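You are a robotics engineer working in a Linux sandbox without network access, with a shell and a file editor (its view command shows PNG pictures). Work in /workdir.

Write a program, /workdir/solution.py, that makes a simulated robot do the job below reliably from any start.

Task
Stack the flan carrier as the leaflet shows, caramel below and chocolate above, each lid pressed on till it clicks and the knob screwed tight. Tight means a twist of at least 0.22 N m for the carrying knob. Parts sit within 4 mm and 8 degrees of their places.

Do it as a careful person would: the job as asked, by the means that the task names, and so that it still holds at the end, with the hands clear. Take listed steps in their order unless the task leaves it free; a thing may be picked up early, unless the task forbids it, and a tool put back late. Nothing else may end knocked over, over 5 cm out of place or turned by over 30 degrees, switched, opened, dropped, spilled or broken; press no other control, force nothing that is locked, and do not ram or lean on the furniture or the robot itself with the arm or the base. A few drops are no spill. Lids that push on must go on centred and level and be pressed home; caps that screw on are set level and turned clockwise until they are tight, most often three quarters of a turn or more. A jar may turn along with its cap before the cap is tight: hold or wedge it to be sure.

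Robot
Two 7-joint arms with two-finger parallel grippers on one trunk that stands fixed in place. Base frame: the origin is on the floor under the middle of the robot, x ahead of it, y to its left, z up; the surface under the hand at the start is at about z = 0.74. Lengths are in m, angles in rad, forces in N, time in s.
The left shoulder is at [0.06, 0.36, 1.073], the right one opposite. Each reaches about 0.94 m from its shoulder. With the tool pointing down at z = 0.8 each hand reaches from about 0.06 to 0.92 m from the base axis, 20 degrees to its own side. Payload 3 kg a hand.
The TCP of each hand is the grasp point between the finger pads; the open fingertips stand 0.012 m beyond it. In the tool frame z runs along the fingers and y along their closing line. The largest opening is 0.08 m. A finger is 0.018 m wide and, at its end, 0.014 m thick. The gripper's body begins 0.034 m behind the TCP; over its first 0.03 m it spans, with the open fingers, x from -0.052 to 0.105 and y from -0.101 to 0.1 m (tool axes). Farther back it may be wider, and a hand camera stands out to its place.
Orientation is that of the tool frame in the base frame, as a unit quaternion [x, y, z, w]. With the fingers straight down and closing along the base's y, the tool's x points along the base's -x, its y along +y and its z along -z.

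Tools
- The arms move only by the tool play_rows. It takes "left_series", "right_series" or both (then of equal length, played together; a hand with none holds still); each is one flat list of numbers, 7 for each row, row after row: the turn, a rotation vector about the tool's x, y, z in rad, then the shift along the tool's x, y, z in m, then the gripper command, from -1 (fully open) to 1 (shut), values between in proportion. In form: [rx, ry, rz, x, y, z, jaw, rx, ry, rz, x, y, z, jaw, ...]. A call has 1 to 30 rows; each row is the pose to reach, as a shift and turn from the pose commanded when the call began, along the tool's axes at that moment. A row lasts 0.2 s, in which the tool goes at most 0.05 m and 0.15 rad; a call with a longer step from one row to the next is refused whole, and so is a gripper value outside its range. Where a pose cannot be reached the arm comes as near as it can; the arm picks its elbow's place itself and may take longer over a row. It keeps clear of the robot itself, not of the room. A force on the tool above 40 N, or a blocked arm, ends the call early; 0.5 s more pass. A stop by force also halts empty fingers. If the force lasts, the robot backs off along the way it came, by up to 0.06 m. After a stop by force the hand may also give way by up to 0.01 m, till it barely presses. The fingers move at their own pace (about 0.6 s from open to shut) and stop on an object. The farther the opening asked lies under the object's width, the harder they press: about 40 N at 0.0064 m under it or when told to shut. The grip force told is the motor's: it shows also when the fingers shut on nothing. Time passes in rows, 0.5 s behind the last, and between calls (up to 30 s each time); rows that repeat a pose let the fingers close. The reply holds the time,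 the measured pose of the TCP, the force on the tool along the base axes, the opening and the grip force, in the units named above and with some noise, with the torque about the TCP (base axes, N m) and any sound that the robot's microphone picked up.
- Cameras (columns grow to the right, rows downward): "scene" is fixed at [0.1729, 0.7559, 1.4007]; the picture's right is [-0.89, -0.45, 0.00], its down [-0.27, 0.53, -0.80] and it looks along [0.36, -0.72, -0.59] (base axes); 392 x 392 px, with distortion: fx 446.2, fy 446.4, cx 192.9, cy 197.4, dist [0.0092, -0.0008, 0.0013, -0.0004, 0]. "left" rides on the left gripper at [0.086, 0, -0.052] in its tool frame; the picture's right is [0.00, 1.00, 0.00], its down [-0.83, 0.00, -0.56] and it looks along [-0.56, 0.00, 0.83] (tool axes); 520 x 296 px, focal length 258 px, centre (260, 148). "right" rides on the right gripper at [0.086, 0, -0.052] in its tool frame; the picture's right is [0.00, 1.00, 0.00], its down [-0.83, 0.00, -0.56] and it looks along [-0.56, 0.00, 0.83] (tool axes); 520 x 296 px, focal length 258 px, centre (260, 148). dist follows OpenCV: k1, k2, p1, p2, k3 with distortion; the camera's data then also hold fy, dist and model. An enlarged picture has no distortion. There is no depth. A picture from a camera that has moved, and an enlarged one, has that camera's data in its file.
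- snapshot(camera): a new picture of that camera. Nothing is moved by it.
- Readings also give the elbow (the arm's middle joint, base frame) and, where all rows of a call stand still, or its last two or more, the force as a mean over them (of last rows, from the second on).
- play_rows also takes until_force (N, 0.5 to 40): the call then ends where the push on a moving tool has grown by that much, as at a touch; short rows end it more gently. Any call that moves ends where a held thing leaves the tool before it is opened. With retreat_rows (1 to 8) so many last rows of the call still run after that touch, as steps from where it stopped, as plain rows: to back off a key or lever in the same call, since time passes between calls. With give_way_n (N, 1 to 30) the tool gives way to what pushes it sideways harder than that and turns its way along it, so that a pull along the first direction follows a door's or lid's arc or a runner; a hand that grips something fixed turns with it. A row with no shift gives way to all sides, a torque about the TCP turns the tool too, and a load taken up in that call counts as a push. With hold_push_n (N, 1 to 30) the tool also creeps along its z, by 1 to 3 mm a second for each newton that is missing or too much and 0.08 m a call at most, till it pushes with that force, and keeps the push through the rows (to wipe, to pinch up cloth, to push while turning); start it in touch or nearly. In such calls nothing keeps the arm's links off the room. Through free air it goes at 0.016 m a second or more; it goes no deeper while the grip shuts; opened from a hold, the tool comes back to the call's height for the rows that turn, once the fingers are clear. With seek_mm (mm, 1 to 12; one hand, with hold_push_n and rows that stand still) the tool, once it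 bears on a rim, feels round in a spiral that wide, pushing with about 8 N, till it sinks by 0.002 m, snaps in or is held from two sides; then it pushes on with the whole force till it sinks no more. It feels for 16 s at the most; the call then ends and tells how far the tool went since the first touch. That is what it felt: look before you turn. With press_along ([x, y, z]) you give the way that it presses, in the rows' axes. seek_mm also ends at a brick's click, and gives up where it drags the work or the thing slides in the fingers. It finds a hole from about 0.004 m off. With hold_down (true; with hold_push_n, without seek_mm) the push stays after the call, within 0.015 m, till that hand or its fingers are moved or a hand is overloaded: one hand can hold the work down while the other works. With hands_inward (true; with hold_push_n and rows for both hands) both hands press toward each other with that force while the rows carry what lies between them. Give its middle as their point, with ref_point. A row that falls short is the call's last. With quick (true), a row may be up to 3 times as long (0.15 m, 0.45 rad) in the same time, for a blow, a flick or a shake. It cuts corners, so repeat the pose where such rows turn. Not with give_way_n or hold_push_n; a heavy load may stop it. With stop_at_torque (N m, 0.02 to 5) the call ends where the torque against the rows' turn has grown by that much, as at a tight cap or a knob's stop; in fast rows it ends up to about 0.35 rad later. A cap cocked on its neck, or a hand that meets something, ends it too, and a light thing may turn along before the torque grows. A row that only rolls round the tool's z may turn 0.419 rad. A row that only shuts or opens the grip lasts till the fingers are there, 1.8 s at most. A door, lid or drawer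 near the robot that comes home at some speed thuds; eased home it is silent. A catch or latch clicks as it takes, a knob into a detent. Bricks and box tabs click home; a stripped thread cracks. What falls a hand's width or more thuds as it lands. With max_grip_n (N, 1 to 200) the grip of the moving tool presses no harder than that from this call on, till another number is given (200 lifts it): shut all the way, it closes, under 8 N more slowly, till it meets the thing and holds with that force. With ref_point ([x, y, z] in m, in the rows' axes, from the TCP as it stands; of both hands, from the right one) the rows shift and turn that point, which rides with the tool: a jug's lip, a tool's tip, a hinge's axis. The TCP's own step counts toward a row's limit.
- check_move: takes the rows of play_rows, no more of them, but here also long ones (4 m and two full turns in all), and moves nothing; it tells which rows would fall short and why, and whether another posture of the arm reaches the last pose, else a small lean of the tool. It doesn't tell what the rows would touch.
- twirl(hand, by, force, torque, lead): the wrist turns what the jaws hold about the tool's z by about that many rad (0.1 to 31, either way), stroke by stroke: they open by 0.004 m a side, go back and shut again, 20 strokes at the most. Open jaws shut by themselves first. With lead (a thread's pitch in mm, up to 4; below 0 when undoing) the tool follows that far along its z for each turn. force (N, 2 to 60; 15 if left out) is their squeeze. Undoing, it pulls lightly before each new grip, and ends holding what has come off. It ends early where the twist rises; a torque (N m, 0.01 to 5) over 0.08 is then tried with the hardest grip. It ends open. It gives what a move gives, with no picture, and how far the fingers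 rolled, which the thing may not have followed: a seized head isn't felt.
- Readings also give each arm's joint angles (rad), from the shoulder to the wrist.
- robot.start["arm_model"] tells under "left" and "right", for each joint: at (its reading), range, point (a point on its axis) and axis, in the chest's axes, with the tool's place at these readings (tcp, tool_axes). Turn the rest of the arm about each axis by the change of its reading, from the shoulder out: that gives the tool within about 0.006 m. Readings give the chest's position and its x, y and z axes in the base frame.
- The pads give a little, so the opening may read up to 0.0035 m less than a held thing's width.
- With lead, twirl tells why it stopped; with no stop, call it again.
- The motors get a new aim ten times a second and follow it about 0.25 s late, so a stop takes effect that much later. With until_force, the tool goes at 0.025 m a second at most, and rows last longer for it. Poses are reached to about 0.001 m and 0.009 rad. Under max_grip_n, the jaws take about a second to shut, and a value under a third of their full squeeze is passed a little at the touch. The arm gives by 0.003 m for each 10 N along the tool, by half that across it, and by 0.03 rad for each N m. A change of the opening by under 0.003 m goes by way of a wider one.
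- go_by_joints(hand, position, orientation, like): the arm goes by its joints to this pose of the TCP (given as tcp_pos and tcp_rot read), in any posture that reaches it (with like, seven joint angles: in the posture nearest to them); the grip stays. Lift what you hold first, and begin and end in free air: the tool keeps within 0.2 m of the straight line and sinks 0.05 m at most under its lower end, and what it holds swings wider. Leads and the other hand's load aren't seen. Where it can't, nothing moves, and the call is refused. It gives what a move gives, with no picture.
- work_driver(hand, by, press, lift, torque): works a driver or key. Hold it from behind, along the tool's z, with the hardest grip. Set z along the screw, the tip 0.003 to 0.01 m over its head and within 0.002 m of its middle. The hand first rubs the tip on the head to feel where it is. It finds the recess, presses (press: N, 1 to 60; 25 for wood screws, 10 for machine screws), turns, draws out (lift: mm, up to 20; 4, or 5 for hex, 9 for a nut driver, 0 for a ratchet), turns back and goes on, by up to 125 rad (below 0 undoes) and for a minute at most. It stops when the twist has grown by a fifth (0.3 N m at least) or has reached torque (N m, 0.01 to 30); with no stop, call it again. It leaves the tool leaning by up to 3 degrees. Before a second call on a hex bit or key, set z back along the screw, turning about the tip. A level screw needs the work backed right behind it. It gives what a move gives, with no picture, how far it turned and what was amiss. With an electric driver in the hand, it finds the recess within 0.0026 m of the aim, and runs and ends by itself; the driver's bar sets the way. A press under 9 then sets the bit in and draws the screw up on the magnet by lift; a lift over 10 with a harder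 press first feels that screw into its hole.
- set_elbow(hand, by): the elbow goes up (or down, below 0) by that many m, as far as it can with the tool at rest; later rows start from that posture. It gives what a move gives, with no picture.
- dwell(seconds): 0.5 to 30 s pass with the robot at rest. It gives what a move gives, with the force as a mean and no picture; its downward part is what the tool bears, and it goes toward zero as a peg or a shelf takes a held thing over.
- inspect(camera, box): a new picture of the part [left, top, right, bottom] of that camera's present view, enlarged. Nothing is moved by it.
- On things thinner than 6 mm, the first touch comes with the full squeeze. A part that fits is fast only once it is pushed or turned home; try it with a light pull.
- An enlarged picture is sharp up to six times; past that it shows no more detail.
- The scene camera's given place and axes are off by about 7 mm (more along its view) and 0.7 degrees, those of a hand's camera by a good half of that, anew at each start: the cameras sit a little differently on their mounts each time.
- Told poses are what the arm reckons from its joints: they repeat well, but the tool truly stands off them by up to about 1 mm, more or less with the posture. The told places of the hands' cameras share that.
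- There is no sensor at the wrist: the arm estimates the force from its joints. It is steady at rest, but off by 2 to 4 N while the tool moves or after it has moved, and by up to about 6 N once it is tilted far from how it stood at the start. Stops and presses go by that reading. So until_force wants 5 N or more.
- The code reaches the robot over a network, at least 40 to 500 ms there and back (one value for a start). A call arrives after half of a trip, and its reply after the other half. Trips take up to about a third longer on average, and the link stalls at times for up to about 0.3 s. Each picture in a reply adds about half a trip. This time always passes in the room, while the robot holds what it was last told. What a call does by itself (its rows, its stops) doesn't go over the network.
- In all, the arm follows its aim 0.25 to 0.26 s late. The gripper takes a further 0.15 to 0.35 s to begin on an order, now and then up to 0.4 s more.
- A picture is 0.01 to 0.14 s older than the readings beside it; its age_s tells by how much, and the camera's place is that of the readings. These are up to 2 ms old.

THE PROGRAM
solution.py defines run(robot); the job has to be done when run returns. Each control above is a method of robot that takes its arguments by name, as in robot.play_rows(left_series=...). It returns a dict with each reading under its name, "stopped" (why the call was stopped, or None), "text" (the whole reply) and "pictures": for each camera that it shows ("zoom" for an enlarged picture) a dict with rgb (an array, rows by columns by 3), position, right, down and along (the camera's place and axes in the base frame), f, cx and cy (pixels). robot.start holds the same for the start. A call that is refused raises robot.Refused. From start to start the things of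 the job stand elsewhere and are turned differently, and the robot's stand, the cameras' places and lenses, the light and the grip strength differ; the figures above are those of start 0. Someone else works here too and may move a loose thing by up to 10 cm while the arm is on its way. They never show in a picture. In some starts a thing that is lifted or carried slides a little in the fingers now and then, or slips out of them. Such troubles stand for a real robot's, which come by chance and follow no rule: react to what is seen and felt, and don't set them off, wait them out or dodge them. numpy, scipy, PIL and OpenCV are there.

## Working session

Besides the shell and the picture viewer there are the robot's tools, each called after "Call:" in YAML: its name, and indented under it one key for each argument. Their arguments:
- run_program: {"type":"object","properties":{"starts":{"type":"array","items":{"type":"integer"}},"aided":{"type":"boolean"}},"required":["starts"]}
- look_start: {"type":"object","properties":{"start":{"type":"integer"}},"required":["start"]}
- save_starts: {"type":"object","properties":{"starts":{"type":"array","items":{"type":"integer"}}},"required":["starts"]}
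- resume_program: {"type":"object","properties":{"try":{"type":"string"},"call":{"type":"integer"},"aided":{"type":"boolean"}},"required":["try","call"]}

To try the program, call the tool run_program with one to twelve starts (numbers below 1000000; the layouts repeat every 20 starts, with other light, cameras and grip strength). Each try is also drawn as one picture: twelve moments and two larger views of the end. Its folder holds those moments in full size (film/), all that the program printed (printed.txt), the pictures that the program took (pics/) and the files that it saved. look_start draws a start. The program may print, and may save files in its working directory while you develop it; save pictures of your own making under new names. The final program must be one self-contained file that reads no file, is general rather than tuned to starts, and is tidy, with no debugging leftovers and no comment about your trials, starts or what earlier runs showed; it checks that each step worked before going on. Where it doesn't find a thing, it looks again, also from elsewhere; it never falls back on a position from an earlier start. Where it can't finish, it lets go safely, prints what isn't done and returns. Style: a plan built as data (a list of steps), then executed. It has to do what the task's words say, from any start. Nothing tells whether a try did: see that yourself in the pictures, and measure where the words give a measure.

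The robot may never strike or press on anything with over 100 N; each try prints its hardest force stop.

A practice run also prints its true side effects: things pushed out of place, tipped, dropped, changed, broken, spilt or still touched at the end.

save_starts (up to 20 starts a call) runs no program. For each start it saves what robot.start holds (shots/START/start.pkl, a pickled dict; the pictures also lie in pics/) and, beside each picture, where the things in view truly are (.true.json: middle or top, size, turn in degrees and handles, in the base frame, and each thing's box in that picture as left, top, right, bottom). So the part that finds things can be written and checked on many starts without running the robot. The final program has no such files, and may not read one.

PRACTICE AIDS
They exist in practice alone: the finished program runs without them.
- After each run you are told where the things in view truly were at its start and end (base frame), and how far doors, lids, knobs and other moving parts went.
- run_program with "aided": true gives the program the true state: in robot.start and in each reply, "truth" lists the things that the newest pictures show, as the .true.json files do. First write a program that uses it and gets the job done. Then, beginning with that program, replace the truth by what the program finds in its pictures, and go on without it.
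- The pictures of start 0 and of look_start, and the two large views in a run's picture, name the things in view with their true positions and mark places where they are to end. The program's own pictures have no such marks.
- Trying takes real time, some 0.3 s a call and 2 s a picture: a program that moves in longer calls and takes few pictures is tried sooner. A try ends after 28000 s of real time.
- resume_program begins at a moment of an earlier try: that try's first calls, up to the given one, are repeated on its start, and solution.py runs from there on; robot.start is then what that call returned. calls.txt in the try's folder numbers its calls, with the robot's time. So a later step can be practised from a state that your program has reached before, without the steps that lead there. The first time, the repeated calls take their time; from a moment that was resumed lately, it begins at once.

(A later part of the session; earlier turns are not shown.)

Call:
run_program:
  starts: [14,23,25,26,29,31,32,33,35,36,38,30]
  aided: true

```text
start 14: the program ran to its end; ended at 1103 s after 476 calls; force stops 0; side effects: none; picture: runs/024_start14/film.png
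truly, at the start (base frame, m): flan carrier base middle [0.64, 0.23, 0.808], turned -90.0 degrees; short spacer middle [0.589, -0.142, 0.75], turned -69.0 degrees; cup rack middle [0.526, 0.52, 0.751], turned -66.0 degrees; caramel flan cup middle [0.514, 0.245, 0.76], turned 178.0 degrees; caramel flan cup middle [0.821, -0.076, 0.76], turned 37.0 degrees; caramel flan cup middle [0.679, 0.36, 0.76], turned -91.0 degrees; long spacer middle [0.54, 0.022, 0.76], turned -173.0 degrees; cup rack middle [0.85, 0.563, 0.751], turned -15.0 degrees; chocolate flan cup middle [0.438, 0.328, 0.76], turned 153.0 degrees; chocolate flan cup middle [0.768, 0.258, 0.76], turned 38.0 degrees; chocolate flan cup middle [0.558, 0.354, 0.76], turned -3.0 degrees; thick washer middle [0.494, -0.123, 0.744], turned -118.0 degrees; flan lid middle [0.738, 0.068, 0.751], turned -152.0 degrees; flan lid middle [0.436, 0.193, 0.751], turned 3.0 degrees; flan lid middle [0.575, -0.061, 0.751], turned -32.0 degrees; flan lid middle [0.45, -0.043, 0.751], turned 84.0 degrees
truly, at the end (base frame, m): flan carrier base middle [0.639, 0.23, 0.808], turned -90.0 degrees; short spacer middle [0.639, 0.23, 0.758], turned 16.0 degrees; cup rack middle [0.628, 0.227, 0.779], turned -76.0 degrees; caramel flan cup middle [0.593, 0.219, 0.772], turned -122.0 degrees; caramel flan cup middle [0.652, 0.275, 0.772], turned 6.0 degrees; long spacer middle [0.639, 0.23, 0.81], turned -30.0 degrees; cup rack middle [0.627, 0.226, 0.841], turned -73.0 degrees; chocolate flan cup middle [0.673, 0.197, 0.834], turned -176.0 degrees; chocolate flan cup middle [0.593, 0.217, 0.834], turned 164.0 degrees; chocolate flan cup middle [0.649, 0.276, 0.834], turned 21.0 degrees; thick washer middle [0.639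, 0.23, 0.856], turned -93.0 degrees; flan lid middle [0.672, 0.196, 0.797], turned 153.0 degrees; flan lid middle [0.652, 0.275, 0.797], turned 82.0 degrees; flan lid middle [0.593, 0.219, 0.797], turned 7.0 degrees; flan lid middle [0.673, 0.197, 0.859], turned 120.0 degrees; flan lid middle [0.593, 0.217, 0.859], turned -6.0 degrees
The carrier is stacked and its knob is tight.

start 23: the program ran to its end; ended at 1348 s after 534 calls; force stops 0; side effects: none; picture: runs/024_start23/film.png
truly, at the start (base frame, m): flan carrier base middle [0.595, 0.18, 0.808], turned -89.0 degrees; short spacer middle [0.389, 0.248, 0.75], turned 6.0 degrees; cup rack middle [0.444, 0.463, 0.751], turned 67.0 degrees; caramel flan cup middle [0.437, 0.312, 0.76], turned 8.0 degrees; caramel flan cup middle [0.61, 0.034, 0.76], turned -55.0 degrees; caramel flan cup middle [0.643, 0.321, 0.76], turned -119.0 degrees; long spacer middle [0.662, -0.06, 0.76], turned -116.0 degrees; cup rack middle [0.645, 0.478, 0.751], turned -55.0 degrees; chocolate flan cup middle [0.513, 0.321, 0.76], turned -87.0 degrees; chocolate flan cup middle [0.456, 0.158, 0.76], turned -128.0 degrees; chocolate flan cup middle [0.724, 0.271, 0.76], turned 90.0 degrees; thick washer middle [0.602, -0.055, 0.744], turned 22.0 degrees; flan lid middle [0.503, -0.148, 0.751], turned 96.0 degrees; flan lid middle [0.397, -0.061, 0.751], turned -20.0 degrees; flan lid middle [0.804, -0.131, 0.751], turned 26.0 degrees; flan lid middle [0.491, -0.064, 0.751], turned 9.0 degrees
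truly, at the end (base frame, m): flan carrier base middle [0.595, 0.179, 0.808], turned -89.0 degrees; short spacer middle [0.595, 0.178, 0.758], turned -32.0 degrees; cup rack middle [0.603, 0.187, 0.841], turned 139.0 degrees; caramel flan cup middle [0.549, 0.186, 0.772], turned -158.0 degrees; caramel flan cup middle [0.625, 0.215, 0.772], turned -6.0 degrees; long spacer middle [0.595, 0.179, 0.81], turned -148.0 degrees; cup rack middle [0.584, 0.181, 0.779], turned -100.0 degrees; chocolate flan cup middle [0.611, 0.133, 0.834], turned 44.0 degrees; chocolate flan cup middle [0.549, 0.186, 0.834], turned 27.0 degrees; chocolate flan cup middle [0.627, 0.215, 0.834], turned 99.0 degrees; thick washer middle [0.595, 0.178, 0.856], turned 41.0 degrees; flan lid middle [0.549, 0.186, 0.797], turned 104.0 degrees; flan lid middle [0.625, 0.215, 0.797], turned 80.0 degrees; flan lid middle [0.612, 0.133, 0.797], turned -26.0 degrees; flan lid middle [0.549, 0.186, 0.859], turned 125.0 degrees; flan lid middle [0.611, 0.133, 0.859], turned -28.0 degrees
thread short spacer: the short spacer slid in the fingers
seat chocolate cup: the chocolate cup slipped out of the fingers
The carrier is stacked and its knob is tight.

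start 25: the program ran to its end; ended at 964 s after 456 calls; force stops 0; side effects: none; picture: runs/024_start25/film.png
truly, at the start (base frame, m): flan carrier base middle [0.599, 0.071, 0.808], turned -96.0 degrees; short spacer middle [0.442, -0.227, 0.75], turned 109.0 degrees; cup rack middle [0.532, 0.368, 0.751], turned -99.0 degrees; caramel flan cup middle [0.52, 0.238, 0.76], turned -1.0 degrees; caramel flan cup middle [0.774, 0.016, 0.76], turned 84.0 degrees; caramel flan cup middle [0.469, 0.071, 0.76], turned 170.0 degrees; long spacer middle [0.611, -0.063, 0.76], turned -28.0 degrees; cup rack middle [0.736, 0.386, 0.751], turned 9.0 degrees; chocolate flan cup middle [0.644, 0.216, 0.76], turned 99.0 degrees; chocolate flan cup middle [0.526, -0.21, 0.76], turned -6.0 degrees; chocolate flan cup middle [0.773, 0.205, 0.76], turned -113.0 degrees; thick washer middle [0.543, -0.048, 0.744], turned -179.0 degrees; flan lid middle [0.781, -0.071, 0.751], turned -86.0 degrees; flan lid middle [0.456, -0.081, 0.751], turned 115.0 degrees; flan lid middle [0.646, -0.24, 0.751], turned 41.0 degrees; flan lid middle [0.547, -0.128, 0.751], turned -7.0 degrees
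truly, at the end (base frame, m): flan carrier base middle [0.601, 0.071, 0.808], turned -95.0 degrees; cup rack middle [0.607, 0.061, 0.779], turned 30.0 degrees; caramel flan cup middle [0.625, 0.114, 0.772], turned -49.0 degrees; long spacer middle [0.601, 0.071, 0.81], turned -21.0 degrees; cup rack middle [0.607, 0.061, 0.841], turned 31.0 degrees; chocolate flan cup middle [0.623, 0.114, 0.834], turned 42.0 degrees; chocolate flan cup middle [0.625, 0.03, 0.834], turned -146.0 degrees; thick washer middle [0.601, 0.071, 0.856], turned 131.0 degrees; flan lid middle [0.625, 0.114, 0.797], turned -95.0 degrees; flan lid middle [0.553, 0.073, 0.797], turned 125.0 degrees; flan lid middle [0.625, 0.031, 0.797], turned -29.0 degrees; flan lid middle [0.623, 0.114, 0.859], turned -17.0 degrees; flan lid middle [0.552, 0.072, 0.859], turned -83.0 degrees; flan lid middle [0.625, 0.03, 0.859], turned -16.0 degrees; carrying knob middle [0.601, 0.071, 0.887], turned 61.0 degrees; cup divider middle [0.615, 0.527, 0.794], turned -90.0 degrees
The carrier is stacked and its knob is tight.

start 26: the program ran to its end; ended at 1421 s after 796 calls; force stops 0; side effects: none; picture: runs/024_start26/film.png
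truly, at the start (base frame, m): flan carrier base middle [0.54, 0.08, 0.808], turned -90.0 degrees; short spacer middle [0.587, -0.116, 0.75], turned -162.0 degrees; cup rack middle [0.424, 0.355, 0.751], turned -87.0 degrees; caramel flan cup middle [0.67, 0.052, 0.76], turned 118.0 degrees; caramel flan cup middle [0.667, -0.164, 0.76], turned 133.0 degrees; caramel flan cup middle [0.526, 0.226, 0.76], turned -152.0 degrees; long spacer middle [0.742, -0.161, 0.76], turned -179.0 degrees; cup rack middle [0.698, 0.393, 0.751], turned -91.0 degrees; chocolate flan cup middle [0.391, 0.174, 0.76], turned 139.0 degrees; chocolate flan cup middle [0.452, -0.058, 0.76], turned -177.0 degrees; chocolate flan cup middle [0.637, 0.258, 0.76], turned 134.0 degrees; thick washer middle [0.366, 0.084, 0.744], turned 68.0 degrees; flan lid middle [0.511, -0.152, 0.751], turned 2.0 degrees; flan lid middle [0.408, -0.226, 0.751], turned -15.0 degrees; flan lid middle [0.5, -0.235, 0.751], turned 84.0 degrees; flan lid middle [0.659, -0.069, 0.751], turned -125.0 degrees
truly, at the end (base frame, m): flan carrier base middle [0.537, 0.079, 0.808], turned -90.0 degrees; short spacer middle [0.536, 0.079, 0.758], turned -58.0 degrees; cup rack middle [0.543, 0.09, 0.779], turned 150.0 degrees; caramel flan cup middle [0.489, 0.08, 0.772], turned 180.0 degrees; caramel flan cup middle [0.56, 0.121, 0.772], turned 7.0 degrees; caramel flan cup middle [0.561, 0.039, 0.772], turned -6.0 degrees; long spacer middle [0.742, -0.161, 0.76], turned -179.0 degrees; cup rack middle [0.698, 0.393, 0.751], turned -91.0 degrees; chocolate flan cup middle [0.391, 0.174, 0.76], turned 139.0 degrees; chocolate flan cup middle [0.452, -0.058, 0.76], turned -177.0 degrees; chocolate flan cup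 middle [0.637, 0.258, 0.76], turned 134.0 degrees; thick washer middle [0.366, 0.084, 0.744], turned 68.0 degrees; flan lid middle [0.56, 0.121, 0.797], turned 0.0 degrees; flan lid middle [0.489, 0.08, 0.797], turned 19.0 degrees; flan lid middle [0.561, 0.039, 0.797], turned 40.0 degrees; flan lid middle [0.659, -0.069, 0.751], turned -125.0 degrees
thread long spacer: no long spacer was found that a hand can get at
thread long spacer: no long spacer was found that a hand can get at
thread long spacer: no long spacer was found that a hand can get at
thread long spacer: no long spacer was found that a hand can get at
thread long spacer: no long spacer was found that a hand can get at
thread long spacer: no long spacer was found that a hand can get at
Stopped: no long spacer was found that a hand can get at
Not done: thread long spacer, thread rack, seat chocolate cup, seat chocolate cup, seat chocolate cup, press red lid, press red lid, press red lid, thread washer, align rack, screw knob, tighten knob

start 29: the program ran to its end; ended at 1036 s after 476 calls; force stops 0; side effects: none; picture: runs/024_start29/film.png
truly, at the start (base frame, m): flan carrier base middle [0.586, 0.177, 0.808], turned -89.0 degrees; short spacer middle [0.702, -0.164, 0.75], turned 30.0 degrees; cup rack middle [0.483, 0.487, 0.751], turned -103.0 degrees; caramel flan cup middle [0.38, 0.163, 0.76], turned 0.0 degrees; caramel flan cup middle [0.519, -0.133, 0.76], turned -179.0 degrees; caramel flan cup middle [0.51, 0.319, 0.76], turned -61.0 degrees; long spacer middle [0.429, -0.171, 0.76], turned 37.0 degrees; cup rack middle [0.775, 0.505, 0.751], turned -169.0 degrees; chocolate flan cup middle [0.704, 0.349, 0.76], turned 141.0 degrees; chocolate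 flan cup middle [0.426, 0.281, 0.76], turned -168.0 degrees; chocolate flan cup middle [0.603, 0.345, 0.76], turned -125.0 degrees; thick washer middle [0.443, -0.127, 0.744], turned 95.0 degrees; flan lid middle [0.711, -0.031, 0.751], turned 106.0 degrees; flan lid middle [0.497, 0.003, 0.751], turned -175.0 degrees; flan lid middle [0.824, -0.11, 0.751], turned -163.0 degrees; flan lid middle [0.602, -0.039, 0.751], turned 103.0 degrees
truly, at the end (base frame, m): flan carrier base middle [0.585, 0.176, 0.808], turned -89.0 degrees; short spacer middle [0.586, 0.176, 0.758], turned 22.0 degrees; cup rack middle [0.574, 0.174, 0.779], turned -83.0 degrees; caramel flan cup middle [0.537, 0.17, 0.772], turned 70.0 degrees; caramel flan cup middle [0.604, 0.22, 0.772], turned -77.0 degrees; long spacer middle [0.586, 0.176, 0.81], turned 93.0 degrees; cup rack middle [0.59, 0.187, 0.841], turned 159.0 degrees; chocolate flan cup middle [0.538, 0.168, 0.834], turned 67.0 degrees; chocolate flan cup middle [0.602, 0.22, 0.834], turned -131.0 degrees; chocolate flan cup middle [0.616, 0.139, 0.834], turned -154.0 degrees; thick washer middle [0.586, 0.176, 0.856], turned 90.0 degrees; flan lid middle [0.537, 0.17, 0.797], turned 142.0 degrees; flan lid middle [0.604, 0.22, 0.797], turned -151.0 degrees; flan lid middle [0.615, 0.138, 0.797], turned 180.0 degrees; flan lid middle [0.602, 0.22, 0.859], turned 173.0 degrees; flan lid middle [0.616, 0.139, 0.859], turned -80.0 degrees
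seat chocolate cup: the chocolate cup slid in the fingers
The carrier is stacked and its knob is tight.

start 31: the program ran to its end; ended at 1025 s after 482 calls; force stops 0; side effects: none; picture: runs/024_start31/film.png
truly, at the start (base frame, m): flan carrier base middle [0.59, 0.13, 0.808], turned -90.0 degrees; short spacer middle [0.533, -0.019, 0.75], turned -55.0 degrees; cup rack middle [0.467, 0.393, 0.751], turned -97.0 degrees; caramel flan cup middle [0.448, 0.154, 0.76], turned -22.0 degrees; caramel flan cup middle [0.696, 0.004, 0.76], turned -89.0 degrees; caramel flan cup middle [0.573, 0.259, 0.76], turned 94.0 degrees; long spacer middle [0.667, -0.226, 0.76], turned 59.0 degrees; cup rack middle [0.649, 0.388, 0.751], turned -100.0 degrees; chocolate flan cup middle [0.47, 0.266, 0.76], turned -84.0 degrees; chocolate flan cup middle [0.501, -0.078, 0.76], turned 174.0 degrees; chocolate flan cup middle [0.718, 0.182, 0.76], turned 20.0 degrees; thick washer middle [0.426, -0.194, 0.744], turned 130.0 degrees; flan lid middle [0.41, -0.1, 0.751], turned -24.0 degrees; flan lid middle [0.411, 0.066, 0.751], turned -74.0 degrees; flan lid middle [0.602, -0.194, 0.751], turned -91.0 degrees; flan lid middle [0.609, -0.02, 0.751], turned -101.0 degrees
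truly, at the end (base frame, m): flan carrier base middle [0.589, 0.127, 0.808], turned -90.0 degrees; short spacer middle [0.589, 0.127, 0.758], turned 77.0 degrees; cup rack middle [0.577, 0.126, 0.779], turned -89.0 degrees; caramel flan cup middle [0.541, 0.126, 0.772], turned 43.0 degrees; caramel flan cup middle [0.612, 0.168, 0.772], turned 27.0 degrees; long spacer middle [0.589, 0.127, 0.81], turned -165.0 degrees; cup rack middle [0.577, 0.126, 0.841], turned -87.0 degrees; chocolate flan cup middle [0.541, 0.125, 0.834], turned -130.0 degrees; chocolate flan cup middle [0.611, 0.17, 0.834], turned -70.0 degrees; chocolate flan cup middle [0.615, 0.086, 0.834], turned -108.0 degrees; thick washer middle [0.589, 0.127, 0.856], turned 178.0 degrees; flan lid middle [0.541, 0.126, 0.797], turned -96.0 degrees; flan lid middle [0.612, 0.168, 0.797], turned 32.0 degrees; flan lid middle [0.613, 0.086, 0.797], turned -58.0 degrees; flan lid middle [0.541, 0.125, 0.859], turned -89.0 degrees; flan lid middle [0.615, 0.086, 0.859], turned 74.0 degrees
seat caramel cup: the caramel cup slid in the fingers
press yellow lid: the yellow lid slid in the fingers
The carrier is stacked and its knob is tight.

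start 32: the program ran to its end; ended at 988 s after 461 calls; force stops 0; side effects: none; picture: runs/024_start32/film.png
truly, at the start (base frame, m): flan carrier base middle [0.59, 0.08, 0.808], turned -90.0 degrees; short spacer middle [0.404, -0.141, 0.75], turned -135.0 degrees; cup rack middle [0.413, 0.369, 0.751], turned -63.0 degrees; caramel flan cup middle [0.42, 0.029, 0.76], turned -76.0 degrees; caramel flan cup middle [0.784, -0.227, 0.76], turned -28.0 degrees; caramel flan cup middle [0.624, 0.217, 0.76], turned -73.0 degrees; long spacer middle [0.386, -0.206, 0.76], turned -153.0 degrees; cup rack middle [0.606, 0.35, 0.751], turned 167.0 degrees; chocolate flan cup middle [0.449, 0.223, 0.76], turned -85.0 degrees; chocolate flan cup middle [0.561, -0.048, 0.76], turned -96.0 degrees; chocolate flan cup middle [0.423, 0.135, 0.76], turned 27.0 degrees; thick washer middle [0.42, -0.277, 0.744], turned 164.0 degrees; flan lid middle [0.551, -0.161, 0.751], turned 81.0 degrees; flan lid middle [0.44, -0.06, 0.751], turned -91.0 degrees; flan lid middle [0.561, -0.256, 0.751], turned 34.0 degrees; flan lid middle [0.465, -0.208, 0.751], turned 7.0 degrees
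truly, at the end (base frame, m): flan carrier base middle [0.589, 0.08, 0.808], turned -90.0 degrees; short spacer middle [0.589, 0.08, 0.758], turned -137.0 degrees; cup rack middle [0.577, 0.078, 0.779], turned -79.0 degrees; caramel flan cup middle [0.605, 0.125, 0.772], turned 51.0 degrees; caramel flan cup middle [0.542, 0.071, 0.772], turned -77.0 degrees; long spacer middle [0.589, 0.08, 0.81], turned -141.0 degrees; cup rack middle [0.593, 0.091, 0.841], turned 160.0 degrees; chocolate flan cup middle [0.605, 0.125, 0.834], turned -9.0 degrees; chocolate flan cup middle [0.62, 0.044, 0.834], turned 164.0 degrees; chocolate flan cup middle [0.541, 0.071, 0.834], turned 140.0 degrees; thick washer middle [0.589, 0.08, 0.856], turned -123.0 degrees; flan lid middle [0.62, 0.043, 0.797], turned -64.0 degrees; flan lid middle [0.605, 0.125, 0.797], turned 36.0 degrees; flan lid middle [0.542, 0.071, 0.797], turned 41.0 degrees; flan lid middle [0.62, 0.044, 0.859], turned 50.0 degrees; flan lid middle [0.605, 0.125, 0.859], turned 107.0 degrees
press red lid: the red lid slid in the fingers
The carrier is stacked and its knob is tight.

start 33: the program ran to its end; ended at 1042 s after 482 calls; force stops 0; side effects: none; picture: runs/024_start33/film.png
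truly, at the start (base frame, m): flan carrier base middle [0.59, 0.08, 0.808], turned -90.0 degrees; short spacer middle [0.512, -0.224, 0.75], turned 73.0 degrees; cup rack middle [0.499, 0.398, 0.751], turned 3.0 degrees; caramel flan cup middle [0.432, 0.213, 0.76], turned 144.0 degrees; caramel flan cup middle [0.436, -0.099, 0.76], turned -59.0 degrees; caramel flan cup middle [0.608, 0.253, 0.76], turned -83.0 degrees; long spacer middle [0.592, -0.028, 0.76], turned 74.0 degrees; cup rack middle [0.739, 0.389, 0.751], turned -81.0 degrees; chocolate flan cup middle [0.529, 0.207, 0.76], turned -96.0 degrees; chocolate flan cup middle [0.443, 0.097, 0.76], turned 71.0 degrees; chocolate flan cup middle [0.691, 0.213, 0.76], turned -58.0 degrees; thick washer middle [0.453, -0.214, 0.744], turned -175.0 degrees; flan lid middle [0.63, -0.14, 0.751], turned -131.0 degrees; flan lid middle [0.447, 0.013, 0.751], turned -95.0 degrees; flan lid middle [0.572, -0.273, 0.751], turned -84.0 degrees; flan lid middle [0.725, 0.041, 0.751], turned 102.0 degrees
truly, at the end (base frame, m): flan carrier base middle [0.591, 0.08, 0.808], turned -90.0 degrees; short spacer middle [0.591, 0.08, 0.758], turned 123.0 degrees; cup rack middle [0.597, 0.069, 0.779], turned 28.0 degrees; caramel flan cup middle [0.614, 0.038, 0.772], turned -149.0 degrees; caramel flan cup middle [0.616, 0.12, 0.772], turned -88.0 degrees; caramel flan cup middle [0.543, 0.081, 0.772], turned -55.0 degrees; long spacer middle [0.591, 0.08, 0.81], turned 28.0 degrees; cup rack middle [0.579, 0.081, 0.841], turned -92.0 degrees; chocolate flan cup middle [0.613, 0.037, 0.834], turned -50.0 degrees; chocolate flan cup middle [0.617, 0.122, 0.834], turned 89.0 degrees; chocolate flan cup middle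 [0.544, 0.082, 0.834], turned -51.0 degrees; thick washer middle [0.59, 0.08, 0.856], turned -178.0 degrees; flan lid middle [0.543, 0.081, 0.797], turned -111.0 degrees; flan lid middle [0.614, 0.038, 0.797], turned -121.0 degrees; flan lid middle [0.616, 0.12, 0.797], turned -42.0 degrees; flan lid middle [0.613, 0.037, 0.859], turned 40.0 degrees
The carrier is stacked and its knob is tight.

start 35: the program ran to its end; ended at 1059 s after 486 calls; force stops 0; side effects: none; picture: runs/024_start35/film.png
truly, at the start (base frame, m): flan carrier base middle [0.54, 0.18, 0.808], turned -90.0 degrees; short spacer middle [0.394, 0.091, 0.75], turned -101.0 degrees; cup rack middle [0.4, 0.475, 0.751], turned -37.0 degrees; caramel flan cup middle [0.361, 0.279, 0.76], turned -3.0 degrees; caramel flan cup middle [0.722, -0.078, 0.76], turned -174.0 degrees; caramel flan cup middle [0.666, 0.242, 0.76], turned -99.0 degrees; long spacer middle [0.344, -0.11, 0.76], turned 19.0 degrees; cup rack middle [0.603, 0.423, 0.751], turned -101.0 degrees; chocolate flan cup middle [0.366, 0.182, 0.76], turned 101.0 degrees; chocolate flan cup middle [0.475, 0.058, 0.76], turned -86.0 degrees; chocolate flan cup middle [0.449, 0.324, 0.76], turned 160.0 degrees; thick washer middle [0.399, -0.151, 0.744], turned 116.0 degrees; flan lid middle [0.634, -0.048, 0.751], turned -108.0 degrees; flan lid middle [0.336, -0.009, 0.751], turned 69.0 degrees; flan lid middle [0.483, -0.15, 0.751], turned -13.0 degrees; flan lid middle [0.501, -0.057, 0.751], turned 98.0 degrees
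truly, at the end (base frame, m): flan carrier base middle [0.541, 0.18, 0.808], turned -90.0 degrees; short spacer middle [0.54, 0.18, 0.758], turned -62.0 degrees; cup rack middle [0.528, 0.182, 0.779], turned -100.0 degrees; caramel flan cup middle [0.556, 0.135, 0.772], turned 16.0 degrees; caramel flan cup middle [0.572, 0.216, 0.772], turned -103.0 degrees; caramel flan cup middle [0.492, 0.189, 0.772], turned -105.0 degrees; long spacer middle [0.541, 0.18, 0.81], turned -12.0 degrees; cup rack middle [0.529, 0.183, 0.841], turned -102.0 degrees; chocolate flan cup middle [0.493, 0.19, 0.834], turned 119.0 degrees; chocolate flan cup middle [0.554, 0.135, 0.834], turned -132.0 degrees; chocolate flan cup middle [0.574, 0.216, 0.834], turned -118.0 degrees; thick washer middle [0.54, 0.18, 0.856], turned 108.0 degrees; flan lid middle [0.556, 0.135, 0.797], turned -112.0 degrees; flan lid middle [0.572, 0.216, 0.797], turned -174.0 degrees; flan lid middle [0.492, 0.189, 0.797], turned -72.0 degrees; flan lid middle [0.493, 0.19, 0.859], turned 96.0 degrees
The carrier is stacked and its knob is tight.

start 36: the program ran to its end; ended at 1991 s after 950 calls; force stops 0; side effects: none; picture: runs/024_start36/film.png
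truly, at the start (base frame, m): flan carrier base middle [0.535, 0.131, 0.808], turned -86.0 degrees; short spacer middle [0.489, -0.022, 0.75], turned -166.0 degrees; cup rack middle [0.398, 0.442, 0.751], turned -7.0 degrees; caramel flan cup middle [0.352, 0.316, 0.76], turned -103.0 degrees; caramel flan cup middle [0.652, -0.019, 0.76], turned 63.0 degrees; caramel flan cup middle [0.574, 0.292, 0.76], turned -109.0 degrees; long spacer middle [0.346, -0.002, 0.76], turned 134.0 degrees; cup rack middle [0.59, 0.439, 0.751], turned -101.0 degrees; chocolate flan cup middle [0.439, 0.271, 0.76], turned 156.0 degrees; chocolate flan cup middle [0.391, 0.102, 0.76], turned -34.0 degrees; chocolate flan cup middle [0.663, 0.268, 0.76], turned -126.0 degrees; thick washer middle [0.357, -0.053, 0.744], turned 30.0 degrees; flan lid middle [0.668, 0.114, 0.751], turned 104.0 degrees; flan lid middle [0.407, 0.014, 0.751], turned 178.0 degrees; flan lid middle [0.561, -0.132, 0.751], turned -42.0 degrees; flan lid middle [0.443, -0.138, 0.751], turned -134.0 degrees
truly, at the end (base frame, m): flan carrier base middle [0.535, 0.132, 0.808], turned -86.0 degrees; cup rack middle [0.398, 0.442, 0.751], turned -7.0 degrees; caramel flan cup middle [0.487, 0.133, 0.772], turned -121.0 degrees; caramel flan cup middle [0.56, 0.173, 0.772], turned 63.0 degrees; long spacer middle [0.535, 0.132, 0.81], turned 104.0 degrees; cup rack middle [0.541, 0.143, 0.779], turned 149.0 degrees; chocolate flan cup middle [0.439, 0.271, 0.76], turned 156.0 degrees; chocolate flan cup middle [0.391, 0.102, 0.76], turned -34.0 degrees; chocolate flan cup middle [0.663, 0.268, 0.76], turned -126.0 degrees; thick washer middle [0.357, -0.053, 0.744], turned 30.0 degrees; flan lid middle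 [0.487, 0.133, 0.797], turned 75.0 degrees; flan lid middle [0.56, 0.173, 0.797], turned -149.0 degrees; flan lid middle [0.559, 0.09, 0.797], turned 16.0 degrees; flan lid middle [0.443, -0.138, 0.751], turned -134.0 degrees; flan lid middle [0.776, -0.175, 0.751], turned 164.0 degrees; flan lid middle [0.56, -0.031, 0.751], turned -74.0 degrees
seat caramel cup: the caramel cup slid in the fingers
thread rack: no rack was found that a hand can get at
thread rack: no rack was found that a hand can get at
thread rack: no rack was found that a hand can get at
thread rack: no rack was found that a hand can get at
thread rack: no rack was found that a hand can get at
thread rack: no rack was found that a hand can get at
Stopped: no rack was found that a hand can get at
Not done: thread rack, seat chocolate cup, seat chocolate cup, seat chocolate cup, press red lid, press red lid, press red lid, thread washer, align rack, screw knob, tighten knob

start 38: the program ran to its end; ended at 873 s after 454 calls; force stops 0; side effects: none; picture: runs/024_start38/film.png
truly, at the start (base frame, m): flan carrier base middle [0.51, 0.076, 0.808], turned -90.0 degrees; short spacer middle [0.363, -0.204, 0.75], turned -143.0 degrees; cup rack middle [0.412, 0.365, 0.751], turned 10.0 degrees; caramel flan cup middle [0.387, 0.122, 0.76], turned 0.0 degrees; caramel flan cup middle [0.637, 0.033, 0.76], turned -114.0 degrees; caramel flan cup middle [0.363, 0.235, 0.76], turned 84.0 degrees; long spacer middle [0.482, -0.229, 0.76], turned -126.0 degrees; cup rack middle [0.582, 0.369, 0.751], turned -2.0 degrees; chocolate flan cup middle [0.452, 0.228, 0.76], turned -163.0 degrees; chocolate flan cup middle [0.475, -0.071, 0.76], turned -96.0 degrees; chocolate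 flan cup middle [0.604, 0.219, 0.76], turned 172.0 degrees; thick washer middle [0.433, -0.196, 0.744], turned 40.0 degrees; flan lid middle [0.626, -0.141, 0.751], turned -69.0 degrees; flan lid middle [0.378, -0.01, 0.751], turned 102.0 degrees; flan lid middle [0.547, -0.248, 0.751], turned -173.0 degrees; flan lid middle [0.54, -0.162, 0.751], turned 2.0 degrees
truly, at the end (base frame, m): flan carrier base middle [0.51, 0.076, 0.808], turned -90.0 degrees; short spacer middle [0.51, 0.076, 0.758], turned -53.0 degrees; cup rack middle [0.41, 0.366, 0.751], turned 2.0 degrees; caramel flan cup middle [0.387, 0.122, 0.76], turned 0.0 degrees; caramel flan cup middle [0.637, 0.033, 0.76], turned -114.0 degrees; caramel flan cup middle [0.363, 0.235, 0.76], turned 84.0 degrees; long spacer middle [0.482, -0.229, 0.76], turned -126.0 degrees; cup rack middle [0.637, 0.331, 0.751], turned -3.0 degrees; chocolate flan cup middle [0.452, 0.228, 0.76], turned -163.0 degrees; chocolate flan cup middle [0.475, -0.071, 0.76], turned -96.0 degrees; chocolate flan cup middle [0.604, 0.219, 0.76], turned 172.0 degrees; thick washer middle [0.433, -0.196, 0.744], turned 40.0 degrees; flan lid middle [0.626, -0.141, 0.751], turned -69.0 degrees; flan lid middle [0.378, -0.01, 0.751], turned 102.0 degrees; flan lid middle [0.547, -0.248, 0.751], turned -173.0 degrees; flan lid middle [0.54, -0.162, 0.751], turned 2.0 degrees
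thread rack: the rack could not be brought within reach
thread rack: the rack could not be brought within reach
thread rack: the rack could not be brought within reach
thread rack: the rack could not be brought within reach
thread rack: the rack could not be brought within reach
thread rack: the rack could not be brought within reach
Stopped: the rack could not be brought within reach
Not done: thread rack, seat caramel cup, seat caramel cup, seat caramel cup, press yellow lid, press yellow lid, press yellow lid, align rack, thread long spacer, thread rack, seat chocolate cup, seat chocolate cup, seat chocolate cup, press red lid, press red lid, press red lid, thread washer, align rack, screw knob, tighten knob

start 30: the program ran to its end; ended at 1116 s after 498 calls; force stops 1, the hardest at 40 N; side effects: none; picture: runs/024_start30/film.png
truly, at the start (base frame, m): flan carrier base middle [0.64, 0.13, 0.808], turned -90.0 degrees; short spacer middle [0.521, -0.223, 0.75], turned 156.0 degrees; cup rack middle [0.489, 0.437, 0.751], turned -3.0 degrees; caramel flan cup middle [0.454, 0.252, 0.76], turned -113.0 degrees; caramel flan cup middle [0.646, -0.003, 0.76], turned 156.0 degrees; caramel flan cup middle [0.667, 0.251, 0.76], turned -88.0 degrees; long spacer middle [0.458, -0.184, 0.76], turned -60.0 degrees; cup rack middle [0.702, 0.392, 0.751], turned -83.0 degrees; chocolate flan cup middle [0.542, 0.292, 0.76], turned -65.0 degrees; chocolate flan cup middle [0.644, -0.102, 0.76], turned -132.0 degrees; chocolate flan cup middle [0.781, 0.247, 0.76], turned 94.0 degrees; thick washer middle [0.469, 0.07, 0.744], turned -161.0 degrees; flan lid middle [0.758, -0.084, 0.751], turned -56.0 degrees; flan lid middle [0.438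, -0.041, 0.751], turned 156.0 degrees; flan lid middle [0.874, -0.181, 0.751], turned -83.0 degrees; flan lid middle [0.536, -0.119, 0.751], turned 117.0 degrees
truly, at the end (base frame, m): flan carrier base middle [0.639, 0.131, 0.808], turned -90.0 degrees; short spacer middle [0.639, 0.131, 0.758], turned -142.0 degrees; cup rack middle [0.627, 0.132, 0.779], turned -97.0 degrees; caramel flan cup middle [0.667, 0.168, 0.772], turned -130.0 degrees; caramel flan cup middle [0.657, 0.086, 0.772], turned -109.0 degrees; caramel flan cup middle [0.59, 0.136, 0.772], turned 74.0 degrees; long spacer middle [0.639, 0.132, 0.81], turned -147.0 degrees; cup rack middle [0.627, 0.133, 0.841], turned -96.0 degrees; chocolate flan cup middle [0.668, 0.17, 0.834], turned -107.0 degrees; chocolate flan cup middle [0.592, 0.137, 0.834], turned -106.0 degrees; chocolate flan cup middle [0.659, 0.087, 0.834], turned 65.0 degrees; thick washer middle [0.639, 0.132, 0.856], turned -159.0 degrees; flan lid middle [0.667, 0.168, 0.797], turned -19.0 degrees; flan lid middle [0.657, 0.086, 0.797], turned 97.0 degrees; flan lid middle [0.59, 0.136, 0.797], turned -121.0 degrees; flan lid middle [0.668, 0.17, 0.859], turned 152.0 degrees
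seat caramel cup: the caramel cup slipped out of the fingers
seat caramel cup: the caramel cup slid in the fingers
press yellow lid: the yellow lid slid in the fingers
thread long spacer: the long spacer slid in the fingers
The carrier is stacked and its knob is tight.
```

```bash
cd /workdir
for s in 14 23 25 26 29 30 31 32 33 35 36 38; do echo "--- $s"; grep -v "seen " runs/024_start$s/log.txt | grep "TROUBLE\|SLIP\|ASTRAY\|!\|fell\|blocked\|touched\|width\|twists\|end \[" | grep -v "heard: snap'\]\|fingers rolled" | cut -c1-330 | uniq | head -14; done
```

```text
--- 14
[132 283 542]    ! right [0.6385, 0.0651, 0.8803] ['right hand out of reach, approached as far as the arm can: row 1']
[231 476 766]    ! right [0.5189, -0.5606, 1.1169] ['right hand out of reach, approached as far as the arm can: row 1']
[472 1095 1954] twists [0.31, 0.29, 0.34, 0.47, 0.42, 0.48, 0.49, 0.41] 0.14 [0.6398, 0.2303, 0.9078] 0.0366
[476 1103 1962] end [16.8, 16.8] real 1962s cpu 59s
--- 23
[62 159 348] TROUBLE the short spacer slid in the fingers
[192 445 671]    ! left [0.5646, 0.1964, 0.9577] ['left hand out of reach, approached as far as the arm can: row 1']
[224 520 750]    ! left [0.5664, 0.1999, 0.9576] ['left hand out of reach, approached as far as the arm can: row 1']
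[236 541 770]    ! left [0.5653, 0.2009, 0.9579] ['left hand out of reach, approached as far as the arm can: row 1']
[246 560 788]    ! left [0.5665, 0.2002, 0.9579] ['left hand out of reach, approached as far as the arm can: row 1']
[257 580 808]    ! left [0.5662, 0.2015, 0.9582] ['left hand out of reach, approached as far as the arm can: row 1']
[260 587 815]    ! right [0.52, -0.5594, 1.1198] ['right hand out of reach, approached as far as the arm can: row 1']
[290 655 891]    ! left [0.7217, 0.1411, 1.0386] ['left hand out of reach, approached as far as the arm can: row 1']
[295 665 900]    ! right [0.5193, -0.5601, 1.1206] ['right hand out of reach, approached as far as the arm can: row 1']
[307 696 929]    ! right [0.522, -0.5592, 1.1199] ['right hand out of reach, approached as far as the arm can: row 1']
[340 770 1022]    ! left [0.5318, 0.3044, 0.97] ['heard: thud', 'stopped in row 10 (left hand): the held thing left the tool; the commanded pose is now the measured one']
[340 770 1022] SLIP left chocolate cup@0.5307,0.3044,0.9337 s0.86 [0.5318, 0.3044, 0.97] stopped in row 10 (left hand): the held thing left the tool; the commanded pose is now the measured one
[341 772 1024] TROUBLE the chocolate cup slipped out of the fingers
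[343 776 1029] ASTRAY chocolate cup@0.5307,0.3044,0.9337 s0.86 [('flan carrier base', [0.595, 0.179, 0.808], 0), ('short spacer', [0.595, 0.179, 0.758], 0), ('caramel flan cup', [0.547, 0.18, 0.772], 0), ('caramel flan cup', [0.617, 0.223, 0.772], 0), ('long spacer', [0.595, 0.18, 0.81], 0), ('cup rack', [0.583, 0.18, 0.779], 0)
--- 25
[99 194 423]    ! right [0.5189, -0.559, 1.1198] ['right hand out of reach, approached as far as the arm can: row 1']
[452 956 1726] twists [0.51, 0.48, 0.18, 0.49, 0.53, 0.33, 0.38, 0.47] -0.03 [0.6008, 0.0712, 0.9084] 0.0365
[456 964 1735] end [1.2, 0.8] real 1735s cpu 55s
--- 26
[297 543 879]    ! left [0.3589, 0.14, 0.9909] ['left hand out of reach, approached as far as the arm can: row 1']
[311 565 906] TROUBLE no long spacer was found that a hand can get at
[365 662 1021]    ! left [0.3612, 0.1407, 0.9887] ['left hand out of reach, approached as far as the arm can: row 1']
[405 731 1110] TROUBLE no long spacer was found that a hand can get at
[485 877 1312]    ! left [0.3593, 0.1408, 0.9907] ['left hand out of reach, approached as far as the arm can: row 1']
[499 898 1343] TROUBLE no long spacer was found that a hand can get at
[510 919 1371]    ! right [0.3611, -0.0797, 1.0407] ['right hand out of reach, approached as far as the arm can: row 1']
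[546 982 1460]    ! right [0.3619, -0.0802, 0.9917] ['right hand out of reach, approached as far as the arm can: row 1']
[550 987 1467]    ! right [0.54, -0.0806, 0.9896] ['right hand out of reach, approached as far as the arm can: row 1']
[559 1004 1489]    ! left [0.3615, 0.1396, 0.9899] ['left hand out of reach, approached as far as the arm can: row 1']
[580 1039 1545]    ! right [0.5393, -0.0781, 0.9904] ['right hand out of reach, approached as far as the arm can: row 1']
[589 1056 1573]    ! left [0.3594, 0.1404, 0.9904] ['left hand out of reach, approached as far as the arm can: row 1']
[603 1078 1621] TROUBLE no long spacer was found that a hand can get at
[608 1089 1639]    ! right [0.3482, -0.227, 1.0396] ['right hand out of reach, approached as far as the arm can: row 1']
--- 29
[243 461 754]    ! right [0.5197, -0.5584, 1.1186] ['right hand out of reach, approached as far as the arm can: row 1']
[333 627 980] TROUBLE the chocolate cup slid in the fingers
[472 1029 1767] twists [0.27, 0.12, 0.25, 0.21, 0.26, 0.32, 0.38, 0.33] 0.17 [0.5858, 0.1761, 0.9079] 0.0366
[476 1036 1775] end [7.8, 9.2] real 1775s cpu 57s
--- 30
[109 214 418]    ! left [0.4659, 0.2466, 0.9698] ['stopped in row 7 (left hand): the held thing left the tool; the commanded pose is now the measured one']
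[109 214 418] SLIP left caramel cup@0.4654,0.2466,0.9327 s0.93 [0.4659, 0.2466, 0.9698] stopped in row 7 (left hand): the held thing left the tool; the commanded pose is now the measured one
[110 215 419] TROUBLE the caramel cup slipped out of the fingers
[112 219 423] ASTRAY caramel cup@0.4654,0.2466,0.9327 s0.93 [('caramel flan cup', [0.472, 0.242, 0.76], 0), ('chocolate flan cup', [0.542, 0.292, 0.76], 0)]
[129 252 458] TROUBLE the caramel cup slid in the fingers
[181 357 567] TROUBLE the yellow lid slid in the fingers
[252 496 717]    ! right [0.525, -0.0269, 0.8801] ['right hand out of reach, approached as far as the arm can: row 1']
[296 585 821] TROUBLE the long spacer slid in the fingers
[447 867 1254]    ! left [0.6402, 0.1319, 0.8689] ['stopped in row 1 (left hand): the force on the tool passed its limit at 40 N (the readings are from after the stop); the commanded pose is now the measured one']
[494 1108 1763] twists [0.13, 0.28, 0.29, 0.49, 0.4, 0.4, 0.28, 0.49] 0.04 [0.6391, 0.1308, 0.9084] 0.0363
[498 1116 1770] end [-5.9, -6.5] real 1770s cpu 57s
--- 31
[121 231 430] TROUBLE the caramel cup slid in the fingers
[174 337 569]    ! right [0.5211, -0.5592, 1.1188] ['right hand out of reach, approached as far as the arm can: row 1']
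[190 367 602] TROUBLE the yellow lid slid in the fingers
[478 1017 1687] twists [0.45, 0.39, 0.41, 0.4, 0.5, 0.57, 0.43, 0.43] -0.06 [0.5885, 0.1267, 0.9093] 0.0364
[482 1025 1694] end [1.9, 3.0] real 1694s cpu 55s
--- 32
[64 126 310]    ! right [0.5895, 0.0787, 0.8762] ['heard: thud']
[358 671 1079] TROUBLE the red lid slid in the fingers
[378 703 1132]    ! right [0.5209, -0.5597, 1.119] ['right hand out of reach, approached as far as the arm can: row 1']
[457 980 1746] twists [0.47, 0.35, 0.45, 0.36, 0.37, 0.55, 0.47, 0.44] -0.16 [0.5896, 0.0804, 0.9082] 0.0365
[461 988 1753] end [12.1, 10.6] real 1753s cpu 52s
--- 33
[328 610 866]    ! left [0.5618, 0.099, 1.0195] ['left hand out of reach, approached as far as the arm can: row 1']
[346 640 907]    ! left [0.5567, 0.0925, 1.0197] ['left hand out of reach, approached as far as the arm can: row 1']
[411 757 1110]    ! left [0.5586, 0.0962, 1.0201] ['left hand out of reach, approached as far as the arm can: row 1']
[438 806 1188]    ! left [0.5594, 0.0809, 1.0211] ['left hand out of reach, approached as far as the arm can: row 1']
[478 1033 1688] twists [0.35, 0.42, 0.37, 0.46, 0.47, 0.6, 0.59, 0.65] -0.04 [0.5916, 0.0796, 0.9089] 0.0362
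[482 1042 1696] end [-0.7, -2.0] real 1696s cpu 50s
--- 35
[149 296 498]    ! right [0.5201, -0.5599, 1.1199] ['right hand out of reach, approached as far as the arm can: row 1']
[202 401 608]    ! right [0.5185, -0.5598, 1.121] ['right hand out of reach, approached as far as the arm can: row 1']
[248 482 707]    ! right [0.5201, -0.5594, 1.1193] ['right hand out of reach, approached as far as the arm can: row 1']
[482 1050 1728] twists [0.32, 0.35, 0.34, 0.43, 0.5, 0.48, 0.5, 0.45] -0.03 [0.5423, 0.1803, 0.9084] 0.0363
[486 1059 1736] end [-10.5, -12.8] real 1736s cpu 48s
--- 36
[74 137 340]    ! right [0.5324, 0.131, 0.8489] ['heard: thud']
[110 206 437] TROUBLE the caramel cup slid in the fingers
[323 591 902]    ! left [0.3608, 0.1403, 0.9906] ['left hand out of reach, approached as far as the arm can: row 1']
[383 727 1045] TROUBLE no rack was found that a hand can get at
[461 903 1260]    ! left [0.3613, 0.5499, 0.9914] ['left hand out of reach, approached as far as the arm can: row 1']
[495 978 1352] TROUBLE no rack was found that a hand can get at
[500 990 1366]    ! right [0.2841, -0.0038, 1.0379] ['right hand out of reach, approached as far as the arm can: row 1']
[575 1157 1612]    ! left [0.3605, 0.5499, 0.9892] ['left hand out of reach, approached as far as the arm can: row 1']
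[584 1174 1637]    ! right [0.5206, -0.5628, 1.1208] ['right hand out of reach, approached as far as the arm can: row 1']
[611 1234 1706] TROUBLE no rack was found that a hand can get at
[689 1410 1886]    ! left [0.3622, 0.5511, 0.9897] ['left hand out of reach, approached as far as the arm can: row 1']
[723 1485 1965] TROUBLE no rack was found that a hand can get at
[801 1660 2154]    ! left [0.3605, 0.5484, 0.9897] ['left hand out of reach, approached as far as the arm can: row 1']
[835 1735 2247] TROUBLE no rack was found that a hand can get at
--- 38
[59 123 300]    ! left [0.5081, 0.0757, 0.8481] ['heard: thud']
[86 180 380]    ! right [0.4106, 0.3755, 0.8797] ['right hand out of reach, approached as far as the arm can: row 14 (row 14: the arm is stretched; short by 0.001 m and 0.122 rad)']
[103 211 421]    ! right [0.4107, 0.3766, 0.8793] ['right hand out of reach, approached as far as the arm can: row 9 (row 9: the arm is stretched; short by 0.001 m and 0.122 rad)']
[120 245 470]    ! right [0.4108, 0.3755, 0.8796] ['right hand out of reach, approached as far as the arm can: row 13 (row 13: the arm is stretched; short by 0.002 m and 0.052 rad)']
[136 273 500] TROUBLE the rack could not be brought within reach
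[153 303 529]    ! right [0.4111, 0.3755, 0.8799] ['right hand out of reach, approached as far as the arm can: row 9 (row 9: the arm is stretched; short by 0.002 m and 0.052 rad)']
[184 364 590]    ! right [0.4107, 0.3759, 0.8802] ['right hand out of reach, approached as far as the arm can: row 13 (row 13: the arm is stretched; short by 0.002 m and 0.052 rad)']
[200 393 618] TROUBLE the rack could not be brought within reach
[201 396 621]    ! right [0.4111, 0.3765, 0.8796] ['right hand out of reach, approached as far as the arm can: row 9 (row 9: the arm is stretched; short by 0.001 m and 0.122 rad)']
[232 455 682]    ! right [0.4112, 0.3761, 0.8805] ['right hand out of reach, approached as far as the arm can: row 13 (row 13: the arm is stretched; short by 0.002 m and 0.052 rad)']
[249 486 713]    ! right [0.4108, 0.3764, 0.88] ['right hand out of reach, approached as far as the arm can: row 9 (row 9: the arm is stretched; short by 0.002 m and 0.122 rad)']
[263 515 743] TROUBLE the rack could not be brought within reach
[264 518 745]    ! right [0.4113, 0.3758, 0.8797] ['right hand out of reach, approached as far as the arm can: row 13 (row 13: the arm is stretched; short by 0.002 m and 0.052 rad)']
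[312 603 829]    ! right [0.4113, 0.3766, 0.8795] ['right hand out of reach, approached as far as the arm can: row 9 (row 9: the arm is stretched; short by 0.001 m and 0.122 rad)']
```

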